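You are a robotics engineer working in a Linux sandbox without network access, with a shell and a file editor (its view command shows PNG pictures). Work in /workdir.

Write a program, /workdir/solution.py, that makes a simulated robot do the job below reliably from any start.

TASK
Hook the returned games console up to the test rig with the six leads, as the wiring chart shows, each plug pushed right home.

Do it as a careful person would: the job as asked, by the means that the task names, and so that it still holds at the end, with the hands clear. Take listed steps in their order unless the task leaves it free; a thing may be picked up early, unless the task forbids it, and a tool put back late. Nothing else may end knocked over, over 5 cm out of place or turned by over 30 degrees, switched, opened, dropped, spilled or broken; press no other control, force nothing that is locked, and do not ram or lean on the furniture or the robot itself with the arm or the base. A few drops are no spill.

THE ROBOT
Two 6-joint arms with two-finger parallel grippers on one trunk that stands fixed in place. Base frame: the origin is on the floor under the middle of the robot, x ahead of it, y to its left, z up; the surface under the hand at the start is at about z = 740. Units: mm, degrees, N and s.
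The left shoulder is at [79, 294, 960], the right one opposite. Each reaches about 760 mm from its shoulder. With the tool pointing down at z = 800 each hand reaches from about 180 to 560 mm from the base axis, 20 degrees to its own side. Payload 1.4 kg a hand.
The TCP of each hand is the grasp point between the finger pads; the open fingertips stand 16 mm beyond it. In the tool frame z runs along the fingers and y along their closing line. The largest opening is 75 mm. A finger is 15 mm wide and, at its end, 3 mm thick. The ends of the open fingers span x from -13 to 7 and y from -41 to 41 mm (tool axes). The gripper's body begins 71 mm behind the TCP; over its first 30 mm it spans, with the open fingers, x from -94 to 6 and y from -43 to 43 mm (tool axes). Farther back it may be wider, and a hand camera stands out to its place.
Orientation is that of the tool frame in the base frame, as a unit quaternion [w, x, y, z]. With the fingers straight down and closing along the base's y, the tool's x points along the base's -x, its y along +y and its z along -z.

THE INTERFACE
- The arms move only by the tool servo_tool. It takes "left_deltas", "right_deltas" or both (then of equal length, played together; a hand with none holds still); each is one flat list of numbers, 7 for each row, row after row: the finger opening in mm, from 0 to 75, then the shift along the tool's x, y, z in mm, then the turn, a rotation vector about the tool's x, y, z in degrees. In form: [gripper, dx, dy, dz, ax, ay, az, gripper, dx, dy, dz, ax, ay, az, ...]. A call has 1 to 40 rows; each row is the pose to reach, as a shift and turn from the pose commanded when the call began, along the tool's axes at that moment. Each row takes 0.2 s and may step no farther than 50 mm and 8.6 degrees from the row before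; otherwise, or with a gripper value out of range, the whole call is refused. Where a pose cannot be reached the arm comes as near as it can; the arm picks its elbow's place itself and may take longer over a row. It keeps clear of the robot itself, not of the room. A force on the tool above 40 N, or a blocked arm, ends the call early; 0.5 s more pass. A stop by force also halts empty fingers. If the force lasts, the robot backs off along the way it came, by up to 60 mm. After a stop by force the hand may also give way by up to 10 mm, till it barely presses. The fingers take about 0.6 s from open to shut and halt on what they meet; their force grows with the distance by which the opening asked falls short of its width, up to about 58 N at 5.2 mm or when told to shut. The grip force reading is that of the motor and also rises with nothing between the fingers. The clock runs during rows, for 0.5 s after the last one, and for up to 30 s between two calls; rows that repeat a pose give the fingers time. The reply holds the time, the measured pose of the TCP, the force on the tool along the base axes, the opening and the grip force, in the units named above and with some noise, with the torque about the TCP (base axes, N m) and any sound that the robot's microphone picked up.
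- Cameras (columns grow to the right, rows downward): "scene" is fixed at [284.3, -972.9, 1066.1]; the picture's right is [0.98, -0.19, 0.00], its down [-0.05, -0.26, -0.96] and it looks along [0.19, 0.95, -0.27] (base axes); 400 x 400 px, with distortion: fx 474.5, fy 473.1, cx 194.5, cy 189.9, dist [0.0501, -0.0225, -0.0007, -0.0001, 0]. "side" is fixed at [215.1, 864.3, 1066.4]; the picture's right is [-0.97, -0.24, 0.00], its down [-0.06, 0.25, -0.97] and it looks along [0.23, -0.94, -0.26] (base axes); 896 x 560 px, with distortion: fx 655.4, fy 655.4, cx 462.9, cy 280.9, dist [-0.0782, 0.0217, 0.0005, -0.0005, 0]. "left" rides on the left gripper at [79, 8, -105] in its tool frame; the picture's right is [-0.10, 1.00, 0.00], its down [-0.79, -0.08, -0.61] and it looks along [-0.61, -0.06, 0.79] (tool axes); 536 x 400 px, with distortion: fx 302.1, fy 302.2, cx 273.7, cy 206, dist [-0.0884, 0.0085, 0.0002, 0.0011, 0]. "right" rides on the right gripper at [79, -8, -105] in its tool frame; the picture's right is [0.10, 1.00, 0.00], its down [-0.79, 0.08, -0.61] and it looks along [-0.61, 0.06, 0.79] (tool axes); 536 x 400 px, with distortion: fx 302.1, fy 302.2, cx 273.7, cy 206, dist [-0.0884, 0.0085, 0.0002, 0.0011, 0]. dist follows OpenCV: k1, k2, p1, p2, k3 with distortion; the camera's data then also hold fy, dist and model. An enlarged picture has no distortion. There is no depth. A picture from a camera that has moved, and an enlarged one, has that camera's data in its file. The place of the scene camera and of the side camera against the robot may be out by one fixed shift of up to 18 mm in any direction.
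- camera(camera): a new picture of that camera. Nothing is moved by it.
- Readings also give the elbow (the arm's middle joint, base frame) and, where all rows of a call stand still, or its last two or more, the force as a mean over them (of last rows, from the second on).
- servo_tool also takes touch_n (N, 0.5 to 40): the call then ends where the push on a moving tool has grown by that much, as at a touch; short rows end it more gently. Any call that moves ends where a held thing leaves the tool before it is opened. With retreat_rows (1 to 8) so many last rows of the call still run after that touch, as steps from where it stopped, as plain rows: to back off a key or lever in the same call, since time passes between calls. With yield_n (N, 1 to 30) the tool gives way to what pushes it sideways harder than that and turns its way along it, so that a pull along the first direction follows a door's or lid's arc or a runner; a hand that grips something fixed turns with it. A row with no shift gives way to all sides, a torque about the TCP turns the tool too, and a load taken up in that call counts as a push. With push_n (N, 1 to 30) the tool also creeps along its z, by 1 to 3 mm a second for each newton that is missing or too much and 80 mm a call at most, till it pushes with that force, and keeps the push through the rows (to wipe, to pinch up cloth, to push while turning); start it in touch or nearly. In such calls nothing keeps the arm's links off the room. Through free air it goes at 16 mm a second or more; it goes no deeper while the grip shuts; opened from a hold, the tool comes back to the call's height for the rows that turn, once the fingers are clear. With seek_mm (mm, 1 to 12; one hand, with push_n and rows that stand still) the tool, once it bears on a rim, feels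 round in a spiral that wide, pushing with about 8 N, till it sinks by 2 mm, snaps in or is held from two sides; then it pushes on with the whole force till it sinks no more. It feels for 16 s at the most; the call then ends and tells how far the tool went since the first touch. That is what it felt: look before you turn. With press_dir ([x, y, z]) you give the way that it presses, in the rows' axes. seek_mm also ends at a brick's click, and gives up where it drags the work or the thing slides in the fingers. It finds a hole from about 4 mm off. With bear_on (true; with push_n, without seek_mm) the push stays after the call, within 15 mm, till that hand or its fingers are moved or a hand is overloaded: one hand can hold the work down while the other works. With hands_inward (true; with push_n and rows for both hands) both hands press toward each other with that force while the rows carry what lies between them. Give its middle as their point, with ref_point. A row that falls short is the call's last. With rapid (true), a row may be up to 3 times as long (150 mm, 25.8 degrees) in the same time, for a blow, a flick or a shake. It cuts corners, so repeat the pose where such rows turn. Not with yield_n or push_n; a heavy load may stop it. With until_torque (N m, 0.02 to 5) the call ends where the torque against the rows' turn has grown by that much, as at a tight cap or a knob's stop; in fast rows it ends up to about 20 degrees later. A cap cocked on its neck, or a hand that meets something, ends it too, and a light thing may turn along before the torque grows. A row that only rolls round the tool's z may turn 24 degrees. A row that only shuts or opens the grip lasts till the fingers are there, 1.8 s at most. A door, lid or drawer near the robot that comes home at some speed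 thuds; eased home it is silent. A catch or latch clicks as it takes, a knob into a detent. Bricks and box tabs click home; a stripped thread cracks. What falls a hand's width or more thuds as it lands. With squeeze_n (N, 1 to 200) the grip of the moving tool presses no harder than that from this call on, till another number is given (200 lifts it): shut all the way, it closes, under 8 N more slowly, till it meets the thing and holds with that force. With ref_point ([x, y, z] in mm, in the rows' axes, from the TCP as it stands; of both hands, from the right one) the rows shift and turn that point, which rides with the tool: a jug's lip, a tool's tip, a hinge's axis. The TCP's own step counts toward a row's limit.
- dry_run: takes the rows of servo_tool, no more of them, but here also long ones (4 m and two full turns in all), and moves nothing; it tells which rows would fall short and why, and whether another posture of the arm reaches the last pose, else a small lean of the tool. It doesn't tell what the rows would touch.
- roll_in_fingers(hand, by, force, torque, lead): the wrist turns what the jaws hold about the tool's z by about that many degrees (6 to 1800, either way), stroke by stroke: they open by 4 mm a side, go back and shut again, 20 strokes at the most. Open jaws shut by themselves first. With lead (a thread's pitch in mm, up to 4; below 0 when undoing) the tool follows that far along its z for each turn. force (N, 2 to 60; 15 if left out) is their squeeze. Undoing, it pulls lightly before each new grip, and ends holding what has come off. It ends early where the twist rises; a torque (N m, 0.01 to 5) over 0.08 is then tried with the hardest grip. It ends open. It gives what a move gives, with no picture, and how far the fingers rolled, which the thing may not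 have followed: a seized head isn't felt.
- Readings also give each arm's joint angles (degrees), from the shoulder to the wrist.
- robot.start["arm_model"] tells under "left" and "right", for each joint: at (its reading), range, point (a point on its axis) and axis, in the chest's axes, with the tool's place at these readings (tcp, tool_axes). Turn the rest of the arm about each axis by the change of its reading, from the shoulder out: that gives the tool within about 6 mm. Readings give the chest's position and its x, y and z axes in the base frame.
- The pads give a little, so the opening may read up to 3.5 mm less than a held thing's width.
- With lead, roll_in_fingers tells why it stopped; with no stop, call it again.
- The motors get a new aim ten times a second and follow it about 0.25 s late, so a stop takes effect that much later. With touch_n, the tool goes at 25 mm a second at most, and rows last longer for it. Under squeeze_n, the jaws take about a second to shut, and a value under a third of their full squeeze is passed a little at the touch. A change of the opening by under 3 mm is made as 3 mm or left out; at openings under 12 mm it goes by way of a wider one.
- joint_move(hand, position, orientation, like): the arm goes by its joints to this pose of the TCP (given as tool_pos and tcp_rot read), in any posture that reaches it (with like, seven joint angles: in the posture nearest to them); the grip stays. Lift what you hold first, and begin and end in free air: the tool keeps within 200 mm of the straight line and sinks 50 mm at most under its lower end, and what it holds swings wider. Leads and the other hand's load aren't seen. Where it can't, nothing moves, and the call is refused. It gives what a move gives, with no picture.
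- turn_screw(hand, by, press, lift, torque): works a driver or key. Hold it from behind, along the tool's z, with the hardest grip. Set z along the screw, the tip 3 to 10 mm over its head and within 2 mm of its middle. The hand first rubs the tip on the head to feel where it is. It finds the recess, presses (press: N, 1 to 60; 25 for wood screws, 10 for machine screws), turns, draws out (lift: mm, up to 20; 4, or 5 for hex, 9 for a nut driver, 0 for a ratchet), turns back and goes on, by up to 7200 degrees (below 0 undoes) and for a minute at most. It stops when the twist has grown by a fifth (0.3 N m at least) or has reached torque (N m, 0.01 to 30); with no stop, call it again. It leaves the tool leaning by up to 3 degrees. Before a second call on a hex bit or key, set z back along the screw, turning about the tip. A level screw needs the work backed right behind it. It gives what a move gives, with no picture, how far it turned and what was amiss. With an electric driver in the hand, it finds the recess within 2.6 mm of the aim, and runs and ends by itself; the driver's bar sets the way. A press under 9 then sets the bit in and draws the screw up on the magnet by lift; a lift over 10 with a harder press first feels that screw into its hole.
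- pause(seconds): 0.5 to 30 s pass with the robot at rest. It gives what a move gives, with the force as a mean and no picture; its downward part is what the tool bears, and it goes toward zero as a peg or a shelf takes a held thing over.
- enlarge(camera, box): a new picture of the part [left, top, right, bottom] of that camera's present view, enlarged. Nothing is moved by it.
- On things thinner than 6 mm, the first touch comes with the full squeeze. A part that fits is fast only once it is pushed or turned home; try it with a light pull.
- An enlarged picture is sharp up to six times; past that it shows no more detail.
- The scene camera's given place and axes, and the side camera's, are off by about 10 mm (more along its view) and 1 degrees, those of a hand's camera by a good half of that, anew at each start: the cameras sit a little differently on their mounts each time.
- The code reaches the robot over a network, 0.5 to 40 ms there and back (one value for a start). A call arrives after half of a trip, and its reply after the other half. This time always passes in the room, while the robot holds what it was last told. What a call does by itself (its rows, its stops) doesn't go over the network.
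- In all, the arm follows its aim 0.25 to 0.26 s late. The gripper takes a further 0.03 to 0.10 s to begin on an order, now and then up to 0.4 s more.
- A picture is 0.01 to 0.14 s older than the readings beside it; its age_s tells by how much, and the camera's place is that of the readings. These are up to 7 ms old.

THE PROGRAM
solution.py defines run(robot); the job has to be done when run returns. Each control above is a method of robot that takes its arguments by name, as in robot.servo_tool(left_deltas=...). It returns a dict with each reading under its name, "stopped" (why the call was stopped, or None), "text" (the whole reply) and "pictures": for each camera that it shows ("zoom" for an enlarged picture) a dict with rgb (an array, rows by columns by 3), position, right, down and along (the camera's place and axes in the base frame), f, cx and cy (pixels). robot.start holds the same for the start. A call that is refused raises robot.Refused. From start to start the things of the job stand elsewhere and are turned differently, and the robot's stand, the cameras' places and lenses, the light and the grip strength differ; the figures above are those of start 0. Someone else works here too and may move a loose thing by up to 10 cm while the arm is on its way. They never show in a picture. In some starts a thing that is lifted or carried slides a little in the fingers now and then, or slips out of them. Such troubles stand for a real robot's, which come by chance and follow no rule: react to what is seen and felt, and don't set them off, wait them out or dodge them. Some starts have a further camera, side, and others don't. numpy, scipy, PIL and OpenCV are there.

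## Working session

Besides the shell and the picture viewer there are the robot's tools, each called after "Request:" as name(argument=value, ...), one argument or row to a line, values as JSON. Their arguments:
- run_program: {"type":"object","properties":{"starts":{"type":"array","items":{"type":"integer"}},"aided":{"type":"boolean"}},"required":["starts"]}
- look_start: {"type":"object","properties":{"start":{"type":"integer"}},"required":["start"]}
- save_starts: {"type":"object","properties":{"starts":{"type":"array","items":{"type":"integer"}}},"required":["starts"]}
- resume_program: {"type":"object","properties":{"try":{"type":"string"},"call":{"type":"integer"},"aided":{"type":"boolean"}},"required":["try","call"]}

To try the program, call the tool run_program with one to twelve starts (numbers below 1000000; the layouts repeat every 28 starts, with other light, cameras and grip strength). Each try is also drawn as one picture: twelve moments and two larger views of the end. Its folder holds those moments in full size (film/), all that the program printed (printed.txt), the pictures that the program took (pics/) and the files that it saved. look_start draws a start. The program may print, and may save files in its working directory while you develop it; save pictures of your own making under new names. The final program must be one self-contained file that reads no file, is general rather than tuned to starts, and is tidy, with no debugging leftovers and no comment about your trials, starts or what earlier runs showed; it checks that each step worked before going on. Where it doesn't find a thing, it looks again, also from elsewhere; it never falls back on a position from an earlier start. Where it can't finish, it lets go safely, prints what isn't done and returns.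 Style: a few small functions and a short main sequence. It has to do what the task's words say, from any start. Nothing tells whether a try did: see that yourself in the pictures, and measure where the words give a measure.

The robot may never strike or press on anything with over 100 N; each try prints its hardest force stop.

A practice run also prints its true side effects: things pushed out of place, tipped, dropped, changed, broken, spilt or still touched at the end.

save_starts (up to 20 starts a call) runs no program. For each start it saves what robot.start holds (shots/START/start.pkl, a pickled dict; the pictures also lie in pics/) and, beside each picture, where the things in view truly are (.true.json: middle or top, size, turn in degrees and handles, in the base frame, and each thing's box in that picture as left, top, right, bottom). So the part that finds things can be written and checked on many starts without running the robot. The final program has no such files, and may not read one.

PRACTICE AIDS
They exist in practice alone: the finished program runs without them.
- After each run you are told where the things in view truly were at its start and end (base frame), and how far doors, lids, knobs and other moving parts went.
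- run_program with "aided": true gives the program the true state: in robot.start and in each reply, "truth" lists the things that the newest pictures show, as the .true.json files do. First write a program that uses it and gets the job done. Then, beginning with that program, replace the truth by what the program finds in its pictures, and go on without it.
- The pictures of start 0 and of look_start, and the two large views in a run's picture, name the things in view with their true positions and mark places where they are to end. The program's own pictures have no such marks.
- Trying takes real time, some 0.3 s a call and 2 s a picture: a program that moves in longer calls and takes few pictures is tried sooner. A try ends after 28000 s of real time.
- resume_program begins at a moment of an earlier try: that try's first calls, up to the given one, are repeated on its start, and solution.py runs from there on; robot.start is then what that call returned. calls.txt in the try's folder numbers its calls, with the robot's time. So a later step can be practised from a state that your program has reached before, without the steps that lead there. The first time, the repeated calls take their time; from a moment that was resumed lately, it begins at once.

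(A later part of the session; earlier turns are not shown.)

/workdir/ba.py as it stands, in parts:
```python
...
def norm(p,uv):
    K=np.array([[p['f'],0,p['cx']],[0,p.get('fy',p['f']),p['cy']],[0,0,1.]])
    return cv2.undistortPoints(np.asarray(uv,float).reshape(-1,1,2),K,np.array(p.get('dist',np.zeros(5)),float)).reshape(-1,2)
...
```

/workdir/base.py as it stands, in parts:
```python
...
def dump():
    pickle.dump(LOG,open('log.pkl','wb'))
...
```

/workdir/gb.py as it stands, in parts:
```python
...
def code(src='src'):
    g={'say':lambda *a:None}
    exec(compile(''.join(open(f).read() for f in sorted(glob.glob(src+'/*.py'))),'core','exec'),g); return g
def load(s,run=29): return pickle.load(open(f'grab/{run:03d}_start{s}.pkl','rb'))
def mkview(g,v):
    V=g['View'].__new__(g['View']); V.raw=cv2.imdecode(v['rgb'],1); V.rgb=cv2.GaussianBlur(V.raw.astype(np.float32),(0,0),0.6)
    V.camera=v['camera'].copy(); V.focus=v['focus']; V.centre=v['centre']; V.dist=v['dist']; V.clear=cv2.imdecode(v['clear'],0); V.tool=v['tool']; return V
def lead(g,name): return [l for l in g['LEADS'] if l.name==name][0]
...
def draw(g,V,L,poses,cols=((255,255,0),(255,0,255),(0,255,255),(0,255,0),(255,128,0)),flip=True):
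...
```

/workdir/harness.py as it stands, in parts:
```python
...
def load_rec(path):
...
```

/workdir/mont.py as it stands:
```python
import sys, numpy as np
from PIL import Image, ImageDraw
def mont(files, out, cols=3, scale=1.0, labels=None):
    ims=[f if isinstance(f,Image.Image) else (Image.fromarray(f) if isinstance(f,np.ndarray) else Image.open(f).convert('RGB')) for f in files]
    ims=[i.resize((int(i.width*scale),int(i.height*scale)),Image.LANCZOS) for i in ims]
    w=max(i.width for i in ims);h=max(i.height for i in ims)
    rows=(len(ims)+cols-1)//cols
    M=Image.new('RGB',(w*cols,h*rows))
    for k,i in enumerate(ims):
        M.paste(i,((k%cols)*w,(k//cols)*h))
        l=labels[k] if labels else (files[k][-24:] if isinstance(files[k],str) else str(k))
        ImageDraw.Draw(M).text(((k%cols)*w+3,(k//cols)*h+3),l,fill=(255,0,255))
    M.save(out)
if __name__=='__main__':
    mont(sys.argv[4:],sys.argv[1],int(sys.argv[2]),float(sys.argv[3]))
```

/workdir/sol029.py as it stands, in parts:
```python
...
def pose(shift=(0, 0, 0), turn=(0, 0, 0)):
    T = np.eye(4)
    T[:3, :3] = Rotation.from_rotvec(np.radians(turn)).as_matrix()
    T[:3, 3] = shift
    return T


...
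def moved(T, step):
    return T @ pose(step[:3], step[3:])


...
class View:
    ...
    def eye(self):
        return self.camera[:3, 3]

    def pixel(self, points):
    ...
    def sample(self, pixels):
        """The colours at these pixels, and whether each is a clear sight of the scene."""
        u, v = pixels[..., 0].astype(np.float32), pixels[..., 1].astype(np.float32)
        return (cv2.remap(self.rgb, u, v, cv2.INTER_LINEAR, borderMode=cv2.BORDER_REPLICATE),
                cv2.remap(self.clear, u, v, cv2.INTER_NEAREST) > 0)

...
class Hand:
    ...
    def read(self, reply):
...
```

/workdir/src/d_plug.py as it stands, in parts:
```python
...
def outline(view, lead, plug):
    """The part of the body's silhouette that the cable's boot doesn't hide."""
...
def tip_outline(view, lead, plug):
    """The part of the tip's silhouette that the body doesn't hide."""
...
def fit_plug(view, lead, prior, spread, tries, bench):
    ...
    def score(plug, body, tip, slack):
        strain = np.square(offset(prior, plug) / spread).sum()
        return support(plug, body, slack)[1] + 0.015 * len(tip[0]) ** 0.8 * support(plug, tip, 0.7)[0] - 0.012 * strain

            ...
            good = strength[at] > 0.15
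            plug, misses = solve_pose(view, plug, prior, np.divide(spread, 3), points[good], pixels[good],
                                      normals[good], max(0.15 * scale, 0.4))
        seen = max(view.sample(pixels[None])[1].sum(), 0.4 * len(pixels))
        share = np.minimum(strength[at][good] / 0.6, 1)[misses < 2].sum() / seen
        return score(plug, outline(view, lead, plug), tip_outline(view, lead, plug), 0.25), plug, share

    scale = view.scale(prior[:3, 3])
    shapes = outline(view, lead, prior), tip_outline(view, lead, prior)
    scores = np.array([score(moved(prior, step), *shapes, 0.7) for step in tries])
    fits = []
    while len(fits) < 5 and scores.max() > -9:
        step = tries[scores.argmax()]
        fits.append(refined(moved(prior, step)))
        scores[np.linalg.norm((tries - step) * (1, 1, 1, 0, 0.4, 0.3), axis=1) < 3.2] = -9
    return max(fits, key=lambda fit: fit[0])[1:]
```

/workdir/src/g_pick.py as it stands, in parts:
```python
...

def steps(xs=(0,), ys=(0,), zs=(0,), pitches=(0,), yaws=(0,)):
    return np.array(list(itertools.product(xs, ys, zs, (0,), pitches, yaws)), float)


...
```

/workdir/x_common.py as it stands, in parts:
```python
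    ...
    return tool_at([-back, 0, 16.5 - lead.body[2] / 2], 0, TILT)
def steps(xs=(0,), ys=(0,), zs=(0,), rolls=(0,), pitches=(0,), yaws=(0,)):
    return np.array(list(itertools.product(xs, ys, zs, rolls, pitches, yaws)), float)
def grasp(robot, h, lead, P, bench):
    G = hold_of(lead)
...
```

View /workdir/tmp/a.png

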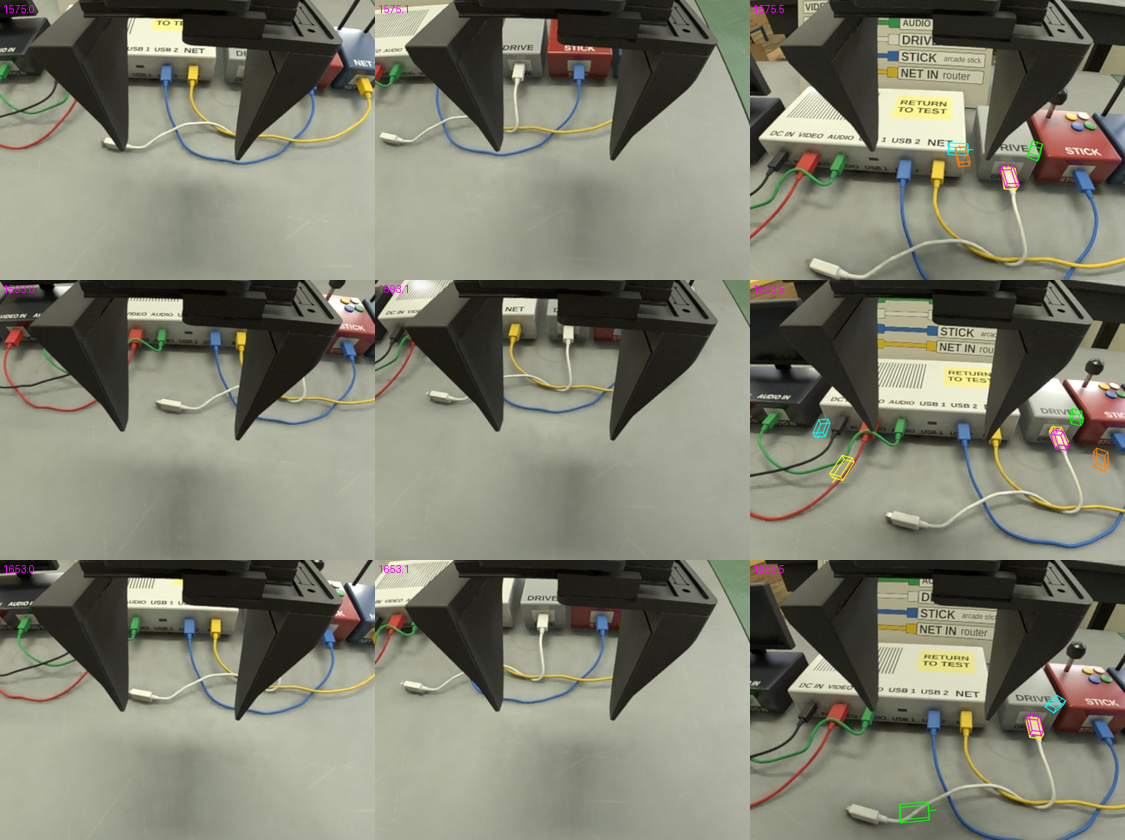

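```bash
cd /workdir && python3 - <<'EOF'
import re
def sub(f,a,b):
    s=open(f).read(); assert s.count(a)==1,(f,a,s.count(a)); open(f,'w').write(s.replace(a,b))
sub('src/d_plug.py','''    shapes = outline(view, lead, prior), tip_outline(view, lead, prior)
    scores = np.array([score(moved(prior, step), *shapes, 0.7) for step in tries])
''','''    shapes = {roll: [shape(view, lead, prior @ pose(turn=(roll, 0, 0))) for shape in (outline, tip_outline)]
              for roll in set(tries[:, 3])}
    scores = np.array([score(moved(prior, step), *shapes[step[3]], 0.7) for step in tries])
''')
sub('src/d_plug.py','(1, 1, 1, 0, 0.4, 0.3)','(1, 1, 1, 0.15, 0.4, 0.3)')
sub('src/g_pick.py','''def steps(xs=(0,), ys=(0,), zs=(0,), pitches=(0,), yaws=(0,)):
    return np.array(list(itertools.product(xs, ys, zs, (0,), pitches, yaws)), float)
''','''def steps(xs=(0,), ys=(0,), zs=(0,), rolls=(0,), pitches=(0,), yaws=(0,)):
    return np.array(list(itertools.product(xs, ys, zs, rolls, pitches, yaws)), float)
''')
EOF
cat > t45.py <<'EOF'
from gb import *
import time
g=code('src'); steps=g['steps']; out=[]
roll=lambda T: np.degrees(np.arctan2(T[2,1],T[2,2]))
for s in map(int,sys.argv[2:]):
  for e in load(s):
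    if e['kind']!='see_lying': continue
    V=mkview(g,e['view']); L=lead(g,e['lead']); first=e['spread'][1]==10
    t=time.time(); r=dict(s=s,n=e['n'],lead=L.name,first=first,old=e['res'],truth=e['truth'],prior=e['prior'])
    r['new']=g['fit_plug'](V,L,e['prior'],(18,16,5,3.5,3.5,9),steps(range(-18,19,2),range(-16,17,2),yaws=(-12,-6,0,6,12)),e['bench']) if first else e['res']
    t1=time.time()
    if first or r['new'][1]<0.85:
        r['roll']=g['fit_plug'](V,L,g['level'](r['new'][0]),(10,8,5,60,3.5,8),steps(range(-8,9,2),range(-4,5,2),rolls=range(-75,91,15)),e['bench'])
    r['t']=t1-t,time.time()-t1; out.append(r)
pickle.dump(out,open(sys.argv[1],'wb'))
EOF
export OMP_NUM_THREADS=1 OPENBLAS_NUM_THREADS=1; python3 t45.py tmp/r1.pkl 67 77 37 53 58 59 & python3 t45.py tmp/r2.pkl 69 63 66 71 73 78; wait; echo done
```

```text
done
```

```bash
cd /workdir && cat > t46.py <<'EOF'
from gb import *
g=code('src'); R=pickle.load(open('tmp/r1.pkl','rb'))+pickle.load(open('tmp/r2.pkl','rb'))
roll=lambda T: np.degrees(np.arctan2(T[2,1],T[2,2]))
F=[r for r in R if r['first']]
print(len(R),len(F),np.mean([r['t'] for r in F],0))
def near(r): return min([np.linalg.norm(t[0][:2]-r['new'][0][:2,3]) for t in r['truth'] if t[0][2]<765]+[999])
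print('changed first looks')
for r in F:
    d=g['offset'](r['old'][0],r['new'][0])
    if abs(r['old'][1]-r['new'][1])>0.12 and max(r['old'][1],r['new'][1])>0.5: print(r['s'],r['n'],r['lead'],'%.2f %.2f'%(r['old'][1],r['new'][1]),d[[0,1,5]],int(near(r)))
print('roll gains')
for r in R:
    if 'roll' in r and r['roll'][1]>0.6 and (abs(roll(r['roll'][0]))>12 and r['roll'][1]>r['new'][1]): print(r['s'],r['n'],r['lead'],int(r['first']),'%.2f %.2f'%(r['new'][1],r['roll'][1]),int(roll(r['new'][0])),int(roll(r['roll'][0])),int(near(r)),end=' | ')
print()
for c in 'black red green white blue yellow'.split():
    print(c,np.percentile([100*r['new'][1] for r in R if r['lead']==c and not r['first']],[0,5,25,50]))
EOF
python3 t46.py
```

```text
608 238 [1.  0.4]
changed first looks
67 1238 red 0.51 1.00 [-5.1  1.2  7.8] 22
67 1574 red 0.34 0.59 [ -8.3  -4.3 -12. ] 18
77 275 black 0.47 0.90 [4.4 2.7 6.6] 37
77 317 black 0.74 0.60 [ 5.2 -2.1  3.8] 375
77 341 black 0.59 0.85 [ 0.1 -0.6 -6.2] 30
77 374 black 0.60 0.93 [-2.5 -0.6 -6. ] 27
77 404 black 0.47 0.85 [-6.2  0.8 -8.4] 30
77 410 black 0.45 0.58 [-14.    0.5   4.2] 229
37 109 red 0.63 0.78 [18.1 -2.   0.8] 80
37 115 red 0.64 0.87 [8.5 5.3 0.8] 65
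37 350 green 0.96 0.71 [17.2 -0.3  1.9] 57
53 423 black 0.40 0.53 [ -4.1  -5.7 -12.7] 174
69 589 red 0.71 0.94 [ 3.6 -0.2  0.1] 12
69 714 red 0.68 0.94 [ 1.8 -0.2  0.4] 13
69 1420 white 0.39 0.63 [ 3.5 -0.  -0.3] 20
66 97 green 0.74 1.00 [-3.9  1.   0.1] 30
66 369 red 0.63 0.43 [13.   0.7  0.6] 49
66 1145 white 0.93 0.72 [2.  1.  1.1] 20
73 211 black 0.57 0.96 [ 0.9 -0.6 -5.3] 22
73 339 white 0.83 0.97 [-4.6 -0.1 -0.3] 19
roll gains
67 1303 red 1 0.60 0.84 -2 -64 32 | 67 1305 red 0 0.59 0.80 -1 -63 40 | 67 1307 red 0 0.69 0.70 -1 -14 39 | 67 1313 red 1 0.57 0.84 -2 -65 24 | 67 1336 red 1 0.55 0.90 0 66 21 | 67 1359 red 1 0.64 0.92 -1 -67 34 | 67 1362 red 1 0.38 0.77 1 62 19 | 67 1365 red 1 0.49 0.60 0 91 254 | 67 1386 red 1 0.60 0.82 -2 -65 36 | 67 1445 red 1 0.68 0.86 4 68 8 | 67 1448 red 1 0.56 0.83 0 64 22 | 67 1469 red 1 0.71 0.73 0 -64 35 | 67 1472 red 1 0.48 0.64 0 58 23 | 67 1495 red 1 0.59 0.95 -3 -68 35 | 67 1518 red 1 0.60 0.83 0 -65 37 | 67 1521 red 1 0.48 0.66 0 59 31 | 67 1542 red 1 0.59 0.96 -1 -69 29 | 67 1544 red 0 0.61 0.65 0 -59 33 | 67 1552 red 1 0.62 0.84 -1 -64 32 | 67 1574 red 1 0.59 0.92 1 64 18 | 67 1635 red 1 0.53 0.90 -1 64 27 | 67 1661 red 1 0.66 0.86 2 65 10 | 67 1687 red 1 0.54 0.91 0 65 19 | 77 278 black 1 0.53 0.64 0 -57 257 | 77 284 black 1 0.56 0.78 0 -44 324 | 77 311 black 1 0.59 0.65 0 48 325 | 69 773 black 1 0.87 0.93 3 -85 12 | 69 1420 white 1 0.63 0.98 -9 -24 20 | 69 1447 white 1 0.58 0.84 -5 -30 16 | 69 1449 white 0 0.67 1.00 -14 -24 19 | 69 1451 white 0 0.72 0.99 -17 -23 23 | 69 1459 white 1 0.49 1.00 2 -50 31 | 69 1461 white 0 0.45 1.00 2 -50 27 | 69 1463 white 0 0.39 0.87 0 -49 35 | 69 1485 white 1 0.50 0.99 -3 -50 24 | 69 1487 white 0 0.53 1.00 -3 -50 28 | 69 1489 white 0 0.52 0.94 -3 -48 33 | 66 87 green 1 0.87 1.00 0 -83 30 |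 66 357 red 1 0.55 1.00 1 42 45 | 66 359 red 0 0.59 1.00 0 42 34 | 66 361 red 0 0.48 0.67 -1 33 39 | 66 369 red 1 0.43 0.80 2 36 49 | 66 371 red 0 0.53 1.00 0 41 37 | 66 373 red 0 0.62 1.00 0 41 30 | 66 401 red 1 0.60 0.71 1 31 55 | 66 403 red 0 0.46 0.71 0 16 43 | 66 407 red 0 0.46 0.65 -1 26 45 | 
black [27.1 58.  87.3 97.8]
red [45.6 58.9 87.  96.3]
green [82.1 90.9 98.1 98.2]
white [26.5 52.3 81.9 88.2]
blue [90.2 91.6 95.1 96.8]
yellow [86.2 93.8 96.8 98.5]
```

```bash
cd /workdir && cat > t47.py <<'EOF'
from gb import *
g=code('src'); R=pickle.load(open('tmp/r1.pkl','rb'))+pickle.load(open('tmp/r2.pkl','rb'))
ims=[];lab=[]
for s,ns in ((37,(109,115,350)),(66,(357,369,1145)),(67,(53,1303))):
  for e in load(s):
    if e['n'] in ns and e['kind']=='see_lying':
        r=[r for r in R if (r['s'],r['n'])==(s,e['n'])][0]
        ims.append(draw(g,mkview(g,e['view']),lead(g,e['lead']),[r['old'][0],r['new'][0],r['roll'][0]])); lab.append('%d %d %.2f %.2f %.2f'%(s,e['n'],r['old'][1],r['new'][1],r['roll'][1]))
        print(lab[-1],g['offset'](e['prior'],r['old'][0]),g['offset'](e['prior'],r['new'][0]))
mont(ims,'tmp/a.png',4,0.7,lab)
EOF
python3 t47.py
```

```text
37 109 0.63 0.78 0.79 [ 9.   3.1  0.6  3.9 -1.4  4.3] [27.4  3.1 -7.7  5.2  0.3  5.2]
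37 115 0.64 0.87 0.87 [ 9.9  0.2  5.5  3.5 -4.1  3.3] [18.7  6.5 -3.1  4.1 -0.2  4.2]
37 350 0.96 0.71 0.96 [-13.    0.6  16.8   0.7   2.3   2.9] [ 3.7  1.3  4.4  1.5 -0.7  4.7]
66 357 0.56 0.55 1.00 [-2.   5.1  7.9 -0.5  1.  10.1] [ 4.1  6.   6.3  0.9  2.  10.1]
66 369 0.63 0.43 0.80 [-2.3  5.9 12.3 -1.5  7.3 10. ] [ 9.   8.5  1.2  2.5  0.4 10.5]
66 1145 0.93 0.72 0.93 [-7.9 -0.9  2.3 -3.6  0.8  1.2] [-5.9 -0.   0.6 -1.9 -0.5  2.4]
67 53 0.56 0.67 1.00 [-6.6 -7.7  1.  -4.2  0.2 -9.6] [-18.1 -17.3   2.   -2.8  -0.3  -9.1]
67 1303 0.57 0.60 0.84 [-5.3  3.1 -5.3  0.6  0.3  8. ] [-8.9  3.  -3.6 -2.2  0.7  8. ]
```

View /workdir/tmp/a.png

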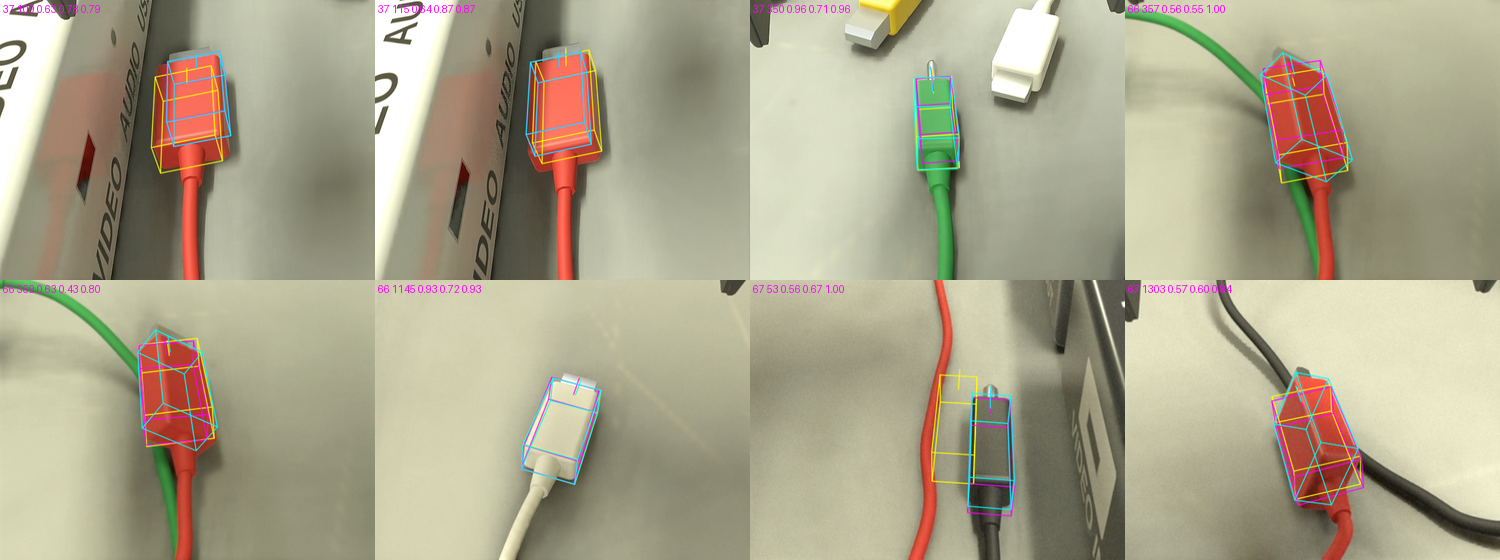

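```bash
cd /workdir && python3 - <<'EOF'
import re,glob,numpy as np
num=lambda s:[float(x) for x in re.findall(r'-?\d+\.?\d*(?:e-?\d+)?',s)]
M=[];big=[]
for d in sorted(glob.glob('runs/02[89]_start*')):
    lab=''
    for l in open(d+'/log.txt'):
        t=l.split('] ',1)[1]
        if t.startswith('== '): lab=t.split('[')[0][3:].strip()
        if t.startswith('line'):
            v=num(t); m=np.linalg.norm(v[:3]); M.append(m)
            if m>15: big.append('%s.%s:%s %s %d'%(d[6:8],d[-2:],l[1:].split()[0],lab[:11],m))
print(np.percentile(M,[50,90,99,99.9])); print(' | '.join(big))
EOF
python3 t41.py 028 029 | cut -c1-700
```

```text
[ 1.15758369  2.49919872 25.03846451 50.54501796]
28.30:670 red VIDEO I 17 | 28.30:693 red VIDEO I 17 | 28.30:716 red VIDEO I 16 | 28.30:742 red VIDEO I 17 | 28.30:1175 yellow NET  18 | 28.30:1205 yellow NET  17 | 28.30:1228 yellow NET  16 | 28.37:613 red VIDEO 18 | 28.37:618 red VIDEO 17 | 28.37:647 red VIDEO 19 | 28.37:652 red VIDEO 18 | 28.37:681 red VIDEO 16 | 28.37:713 red VIDEO 18 | 28.37:718 red VIDEO 16 | 28.37:747 red VIDEO 18 | 28.37:752 red VIDEO 18 | 28.37:781 red VIDEO 18 | 28.37:908 blue USB 2 49 | 28.37:913 blue USB 2 50 | 28.37:939 blue USB 2 50 | 28.37:944 blue USB 2 47 | 28.37:973 blue USB 2 49 | 28.37:978 blue USB 2 47 | 28.37:1007 blue USB 2 50 | 28.37:1012 blue USB 2 48 | 28.37:1041 blue USB 2 52 | 28.37:1046 blue USB 2 48 | 28.37:1076 blue USB 2 49 | 28.37:1081 blue USB 2 47 | 28.37:1110 blue USB 2 48 | 28.37:1115 blue USB 2 46 | 28.37:1144 blue USB 2 50 | 28.37:1149 blue USB 2 48 | 28.37:1178 blue USB 2 50 | 28.37:1183 blue USB 2 46 | 28.37:1212 blue USB 2 48 | 28.37:1217 blue USB 2 47 | 28.37:1246 blue USB 2 48 | 28.39:552 red VIDEO I 32 | 28.39:553 red VIDEO I 29 | 28.41:1160 white DRIVE 52 | 28.41:1161 white DRIVE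 38 | 28.41:1188 white DRIVE 50 | 28.41:1217 white DRIVE 51 | 28.41:1222 white DRIVE 53 | 28.45:498 blue USB 2 23 | 28.45:499 blue USB 2 20 | 28.45:500 blue USB 2 17 | 28.45:525 blue USB 2 15 | 28.45:534 blue USB 2 22 | 28.45:557 blue USB 2 24 | 28.45:562 blue USB 2 34 | 28.45:585 blue USB 2 20 | 28.45:590 blue USB 2 31 | 28.45:613 blue USB 2 23 | 28.45:618 blue USB 2 31 | 28.45:623 blue USB 2 25 | 28.45:650 blue USB 2 25 | 28.45:655 blue USB 2 28 | 28.45:678 blue USB 2 25 | 28.45:683 blue USB 2 29 | 28.45:706 blue USB 2 26 | 28.45:711 blue USB 2 27 | 28.45:734 blue USB 2 26 | 28.45:739 blue USB 2 28 | 28.45:762 blue USB 2 25 | 28.45:767 blue USB 2 28 | 28.45:790 blue USB 2 25 | 28.45:795 blue USB 2 27 | 28.45:1182 again DC IN 19 | 28.45:1187 again DC IN 31 | 28.45:1213 again DC IN 17 | 28.45:1218 again DC IN 30 | 28.45:1247 again DC IN 32 | 28.46:928 yellow NET 17 | 28.46:957 yellow NET 18 | 28.46:983 yellow NET 17 | 28.46:1009 yellow NET 17 | 28.46:1074 yellow NET 17 | 28.46:1100 yellow NET 16 | 28.46:1123 yellow NET 18 | 28.46:1146 yellow NET 17 | 28.46:1172 yellow NET 17 | 28.46:1198 yellow NET 16 | 28.53:1082 white USB 1 20 | 28.53:1083 white USB 1 15 | 29.53:985 white DRIVE 22 | 29.67:219 black DC OU 41 | 29.67:220 black DC OU 35 | 29.67:221 black DC OU 29 | 29.67:222 black DC OU 15 | 29.67:255 black DC OU 24
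black DC IN 24 7 | in: x [3.3 4.4 5.1] true [-10.  -6.  -4.]
    miss: 69(4.2 0 -4|-7 0 -1 p0)
black DC OUT 30 19 | in: x [2.6 4.  5.1] true [-8. -5. -4.]
    miss: 30(2.7 -1 -4|-6 0 0 p-2) 67(0.8 -0 2|-8 -1 1 p-4) 67(-0.1 -0 -3|-9 -1 -1 p-2)
green AUDIO IN 22 8 | in: x [7.3 8.1 9.1] true [-6. -6. -5.]
    miss: 
green AUDIO 23 0 | in: x [7.5 8.3 8.9] true [-9.8 -6.  -5. ]
    miss: 
red VIDEO 31 29 | in: x [-0.9  2.9  4.3] true [-18.  -7.  -5.]
    miss: 39(1.5 -1 0|-6 -1 -1 p-1) 66(0.8 -1 0|-8 0 1 p-2) 69(0.8 0 1|-6 0 -1 p2) 69(1.0 0 2|-6 0 0 p0) 69(1.2 0 1|-6 0 0 p0) 69(0.7 1 1|-6 1 -1 p2) 69(0.1 -1 1|-9 -1 1 p-1) 69(1.2 -0 1|-7 0 0 p1) 69(1.4 -0 1|-7 0 0 p0) 69(1.2 0 1|-6 0 0 p0) 69(-1.9 0 0|-9 0 1 p-12)
white USB 1 21 9 | in: x [2.1 3.  3.6] true [-9. -6. -5.]
    miss: 32(0.4 -0 -2|-8 0 -1 p-5) 37(0.0 -1 -2|-9 0 -1 p-6) 53(-0.8 -0 0|-9 0 0 p-5) 53(1.1 0 1|-6 1 0 p0) 53(1.1 0 2|-6 1 0 p0) 53(0.1 0 -1|-10 0 -1 p-3)
white DRIVE 23 30 | in: x [1.9 3.  4.4] true [-6. -5. -4.]
    miss: 53(1.5 0 3|-7 0 0 p0) 53(0.8 -0 2|-7 0 -1 p2) 53(1.0 -0 2|-7 0 0 p0) 53(0.6 0 1|-7 0 -1 p2) 53(0.7 -0 2|-7 0 -1 p2) 53(1.3 0 1|-7 0 0 p1) 53(0.7 -0 2|-7 0 -1 p2) 53(1.5 0 1|-7 0 0 p1) 53(0.2 -0 -2|-9 0 -1 p-3) 53(0.8 -0 2|-6 0 1 p-6) 53(1.0 1 2|-6 1 -1 p-2) 59(-1.1 1 -2|-9 1 -1 p-6) 73(0.5 1 1|-5 0 1 p2)
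blue USB 2 22 6 | in: x [2.  2.8 4. ] true [-15.8  -6.   -5. ]
    miss: 66(1.6 1 1|-7 0 -1 p0) 66(1.5 1 1|-7 0 -1 p-1) 69(0.0 -1 -0|-18 1 1 p-2) 77(1.2 0 2|-6 0 -1 p1)
blue STICK 22 3 | in: x [2.7 3.7 5. ] true [-6. -5. -5.]
    miss: 41(0.0 0 -2|-9 0 -1 p-3)
red VIDEO IN 23 0 | in: x [2.7 3.4 4.4] true [-6. -6. -5.]
    miss: 
```

```bash
cd /workdir && cat > tr.py <<'EOF'
import numpy as np, cv2, sys, glob, pickle
exec(open('harness.py').read().split('class EndOfRecord')[0])
for d in sys.argv[1:]:
    T={}
    for e in load_rec('runs/'+d):
        if isinstance(e[3],dict) and e[3].get('truth'):
            t=e[3]['truth']; t=t['things'] if isinstance(t,dict) else t
            T[e[0]]=[(x['name'],np.array(x['centre']),x.get('yaw',0)+90) for x in t if x['name'].endswith('plug')]
    pickle.dump(T,open(f'grab/{d}.truth','wb'))
EOF
python3 tr.py $(ls runs | grep ^029) 
cat > t48.py <<'EOF'
"""t48.py src out starts: rank of the true plugs in each survey, and error of the spot in each hover"""
from gb import *
import itertools, types
g=code(sys.argv[1]); out=[]
R={(r['s'],r['n']):r for r in pickle.load(open('tmp/r1.pkl','rb'))+pickle.load(open('tmp/r2.pkl','rb'))}
for s in map(int,sys.argv[3:]):
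    D=[e for e in load(s) if e['kind']=='spot']; T=pickle.load(open(f'grab/029_start{s}.truth','rb'))
    for (n,name,by),es in itertools.groupby(D,lambda e:(e['n'],e['lead'],e['by']=='hover')):
        es=list(es); L=lead(g,name); hand=types.SimpleNamespace(faces=es[0]['faces'],turns=es[0]['turns'],bench=es[0]['bench'],sign=1 if L.hand=='left' else -1)
        if by:
            r=R.get((s,n+1))
            if r and r['roll'][1]>0.8:
                P=r['roll'][0]; V=mkview(g,es[0]['view'])
                sp=[p for _,p in g['spot_plugs'](V,L) if np.linalg.norm(p[:2,3]-P[:2,3])<45]
                out.append(('hover',s,n,name,g['offset'](g['level'](P),sp[0])[[0,1,5]] if sp else None))
        else:
            tr=[]
            for k in range(n-13,n+1):
                for nm,c,y in T.get(k,[]):
                    if nm==name+' plug' and not any(np.linalg.norm(c-c2)<15 for c2,_ in tr): tr.append((c,y))
            ports=[c+(16,0,0) for c,y in tr if c[2]>768]; tr=[t for t in tr if t[0][2]<768]
            if not tr: continue
            P=g['loose_plugs'](hand,[mkview(g,e['view']) for e in es],L,ports)
            for c,y in tr:
                k=[i for i,p in enumerate(P) if np.linalg.norm(g['apply'](p,(-L.body[0]/2,0,0))[:2]-c[:2])<35]
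                out.append(('survey',s,n,name,(k[0]+1-len(tr),(g['heading'](P[k[0]])-y+180)%360-180) if k else None,c))
pickle.dump(out,open(sys.argv[2],'wb'))
EOF
cat > t49.py <<'EOF'
import pickle,numpy as np
O=pickle.load(open('tmp/s1.pkl','rb'))+pickle.load(open('tmp/s2.pkl','rb'))
H=[o for o in O if o[0]=='hover']; S=[o for o in O if o[0]=='survey']
print('hover',len(H),'none',[o[1:4] for o in H if o[4] is None]); print(' far',[(*o[1:4],o[4].round().tolist()) for o in H if o[4] is not None and (abs(o[4])>(18,16,14)).any() and abs(o[4][2])<150],'flipped',sum(o[4] is not None and abs(o[4][2])>=150 for o in H))
print('survey',len(S),'none',[o[1:4] for o in S if o[4] is None]); print(' low',[(*o[1:4],o[4][0]) for o in S if o[4] and o[4][0]>0]); print(' turned',[(*o[1:4],int(o[4][1])) for o in S if o[4] and abs(o[4][1])>20])
EOF
cat > ev.sh <<'EOF'
export OMP_NUM_THREADS=1 OPENBLAS_NUM_THREADS=1
python3 t48.py $1 tmp/s1.pkl 67 77 37 53 58 59 & python3 t48.py $1 tmp/s2.pkl 69 63 66 71 73 78; wait; python3 t49.py | tr -d "',"
EOF
time sh ev.sh src_old6
```

```text
hover 195 none [(67 52 black) (77 379 black)]
 far [(67 1237 red [-3.0 -7.0 -16.0]) (67 1541 red [18.0 -9.0 -10.0]) (67 1573 red [12.0 7.0 14.0]) (77 274 black [18.0 -9.0 -12.0]) (77 434 green [19.0 -2.0 -2.0]) (37 114 red [-19.0 -5.0 -4.0]) (37 419 black [21.0 1.0 3.0]) (66 554 red [19.0 -1.0 2.0]) (66 620 black [19.0 1.0 0.0]) (78 625 green [34.0 1.0 3.0]) (78 696 red [28.0 -1.0 1.0]) (78 836 red [28.0 1.0 3.0])] flipped 1
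survey 363 none [(67 205 black) (69 1575 white) (69 1593 white) (69 1653 white) (69 1680 white) (69 1698 white)]
 low [(67 26 black 1) (77 26 black 2) (77 212 black 2) (59 591 black 1) (78 26 black 1)]
 turned [(67 26 black 171) (67 1204 red -48) (67 1333 red -163) (67 1571 red -163) (67 1632 red 172) (67 1684 red -163)]
real	1m17.917s
user	2m25.558s
sys	0m1.334s
```

```bash
cd /workdir && grep -h -E '^\[26 .*black' runs/029_start{67,77,78}/log.txt; grep -h '^\[205 ' runs/029_start67/log.txt | head -1; python3 - <<'EOF'
from gb import *
g=code('src_old6'); ims=[];lab=[]
for s,n,ks in ((67,26,(1,4,5)),(77,26,(1,2,4)),(78,26,(0,2,5))):
    E=[e for e in load(s) if e['n']==n and e['kind']=='spot' and e['lead']=='black']
    T=pickle.load(open(f'grab/029_start{s}.truth','rb')); print(s,{(tuple(c[:2].astype(int).tolist()),int(y)) for k in range(n-12,n+1) for nm,c,y in T.get(k,[]) if nm=='black plug'},E[0]['faces'])
    for k in ks:
        e=E[k]; ims.append(draw(g,mkview(g,e['view']),lead(g,'black'),[p for _,p in e['res']])); lab.append('%d.%d %s'%(s,k,[round(float(x),2) for x,_ in e['res']]))
mont(ims,'tmp/a.png',3,0.8,lab)
EOF
```

```text
[26 31s] black [(0.99, 491, -110, -95), (0.72, 537, 192, -90), (0.33, 501, 299, -100), (0.3, 495, 362, 100)]
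[26 23s] black [(1.01, 356, -75, -95), (0.46, 541, 185, -90), (0.39, 546, 473, 80), (0.34, 353, 413, 105)]
[26 31s] black [(1.8, 399, 335, 85), (1.33, 517, 272, 89), (1.02, 363, -96, -95), (0.81, 528, -138, -90)]
[205 255s] black [(1.6, 420, 299, 70), (0.54, 384, 55, 145), (0.53, 379, 130, 109), (0.5, 432, 25, -55)]
67 {((509, 331), 89), ((500, -87), 269)} {'rig': array([536.7,   2.1, 776.8]), 'console': array([533.9,  -3.4, 780.6])}
77 {((367, -51), 266), ((371, 367), 95)} {'rig': array([535.5,  -1.6, 779.3]), 'console': array([531. ,  -8. , 782.4])}
78 {((412, 336), 85), ((377, -80), 265)} {'rig': array([ 534.2, -148.4,  776.6]), 'console': array([ 531.1, -163. ,  784.3])}
```

View /workdir/tmp/a.png

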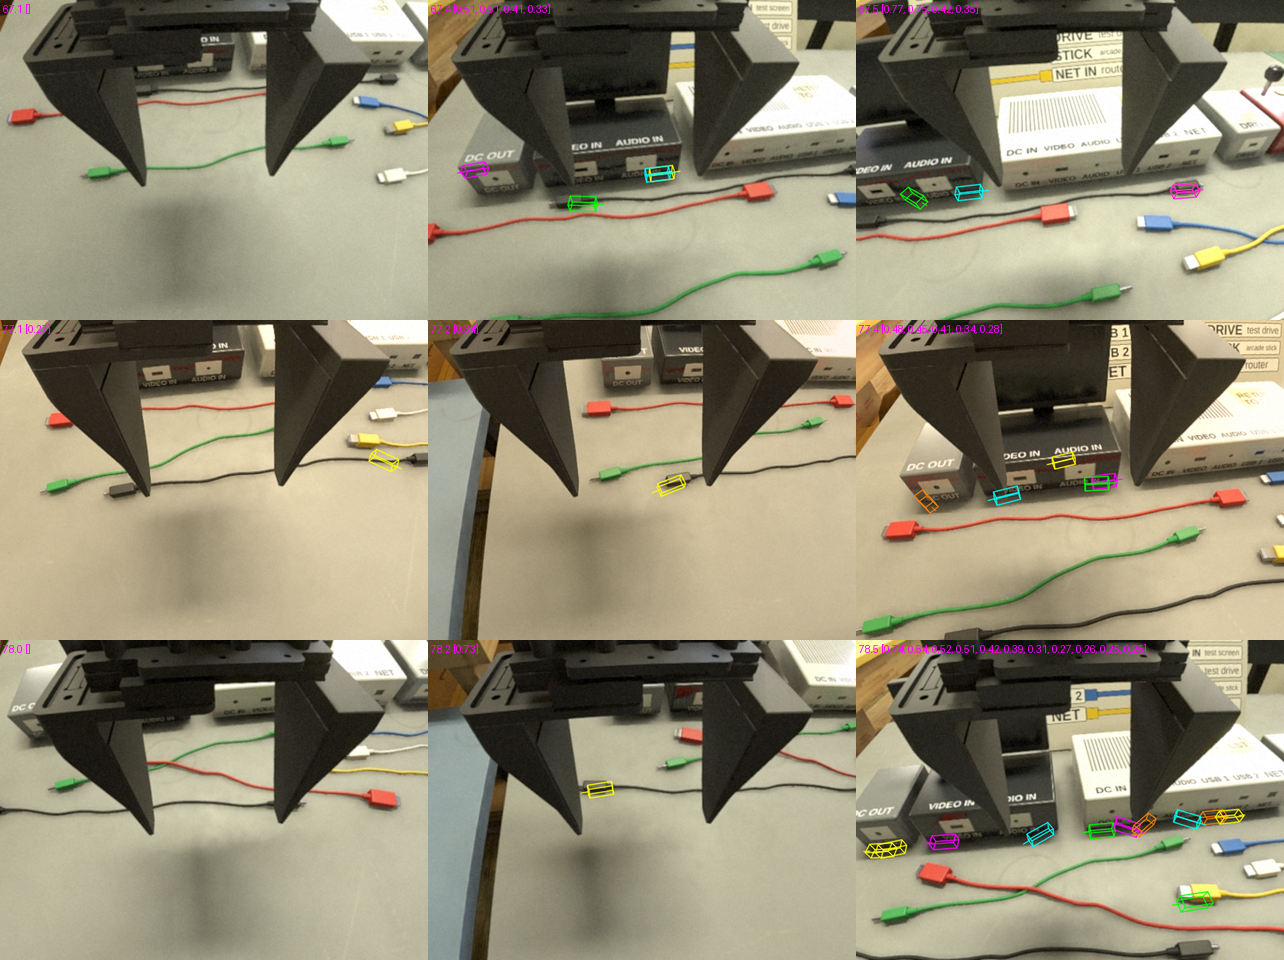

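```bash
cd /workdir && cat > t50.py <<'EOF'
from gb import *
g=code(sys.argv[1]); ims=[];lab=[]
for s,n,k,name,c in ((67,26,4,'black',(505,331)),(77,26,2,'black',(365,380)),(78,26,5,'black',(377,-80)),(67,205,None,'black',None),(69,1593,5,'white',(400,0)),(69,1653,0,'white',(400,0))):
    E=[e for e in load(s) if e['n']==n and e['kind']=='spot' and e['lead']==name]
    if k is None: k=4; T=pickle.load(open(f'grab/029_start{s}.truth','rb')); print({(tuple(c[:2].astype(int).tolist()),int(y)) for k in range(n-12,n+1) for nm,c,y in T.get(k,[]) if nm=='black plug'}); c=(505,331)
    V=mkview(g,E[k]['view']); L=lead(g,name)
    xs,ys=g['grid'](np.arange(150,600,1.5),V.eye[1]+np.arange(-260,260,1.5))
    col,seen=V.sample(V.pixel(np.stack([xs,ys,0*xs+746.5],-1))); col[~seen]=np.median(col[seen],0)
    b=np.float32(cv2.medianBlur(np.uint8(col),41)); like=g['likeness'](col,L,b)*seen
    r,cc=int((c[1]-ys[0,0])/1.5),int((c[0]-150)/1.5); sl=np.s_[max(r-40,0):r+40,cc-30:cc+30]
    lg=np.log((col+6)/(b+6)); tint=lg.max(2)-lg.min(2)
    im=np.hstack([col[sl],np.dstack([like[sl]*255]*3),np.dstack([np.clip(tint[sl]/0.4,0,1)*255,np.clip(-lg[...,1][sl]/1.5,0,1)*255,0*tint[sl]])]).astype(np.uint8)
    ims.append(cv2.resize(im,None,fx=3,fy=3,interpolation=cv2.INTER_NEAREST)); lab.append('%d.%d'%(s,n))
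mont(ims,'tmp/a.png',2,1,lab)
EOF
python3 t50.py src_old6
```

```text
{((516, -97), -62), ((422, 271), 64)}
```

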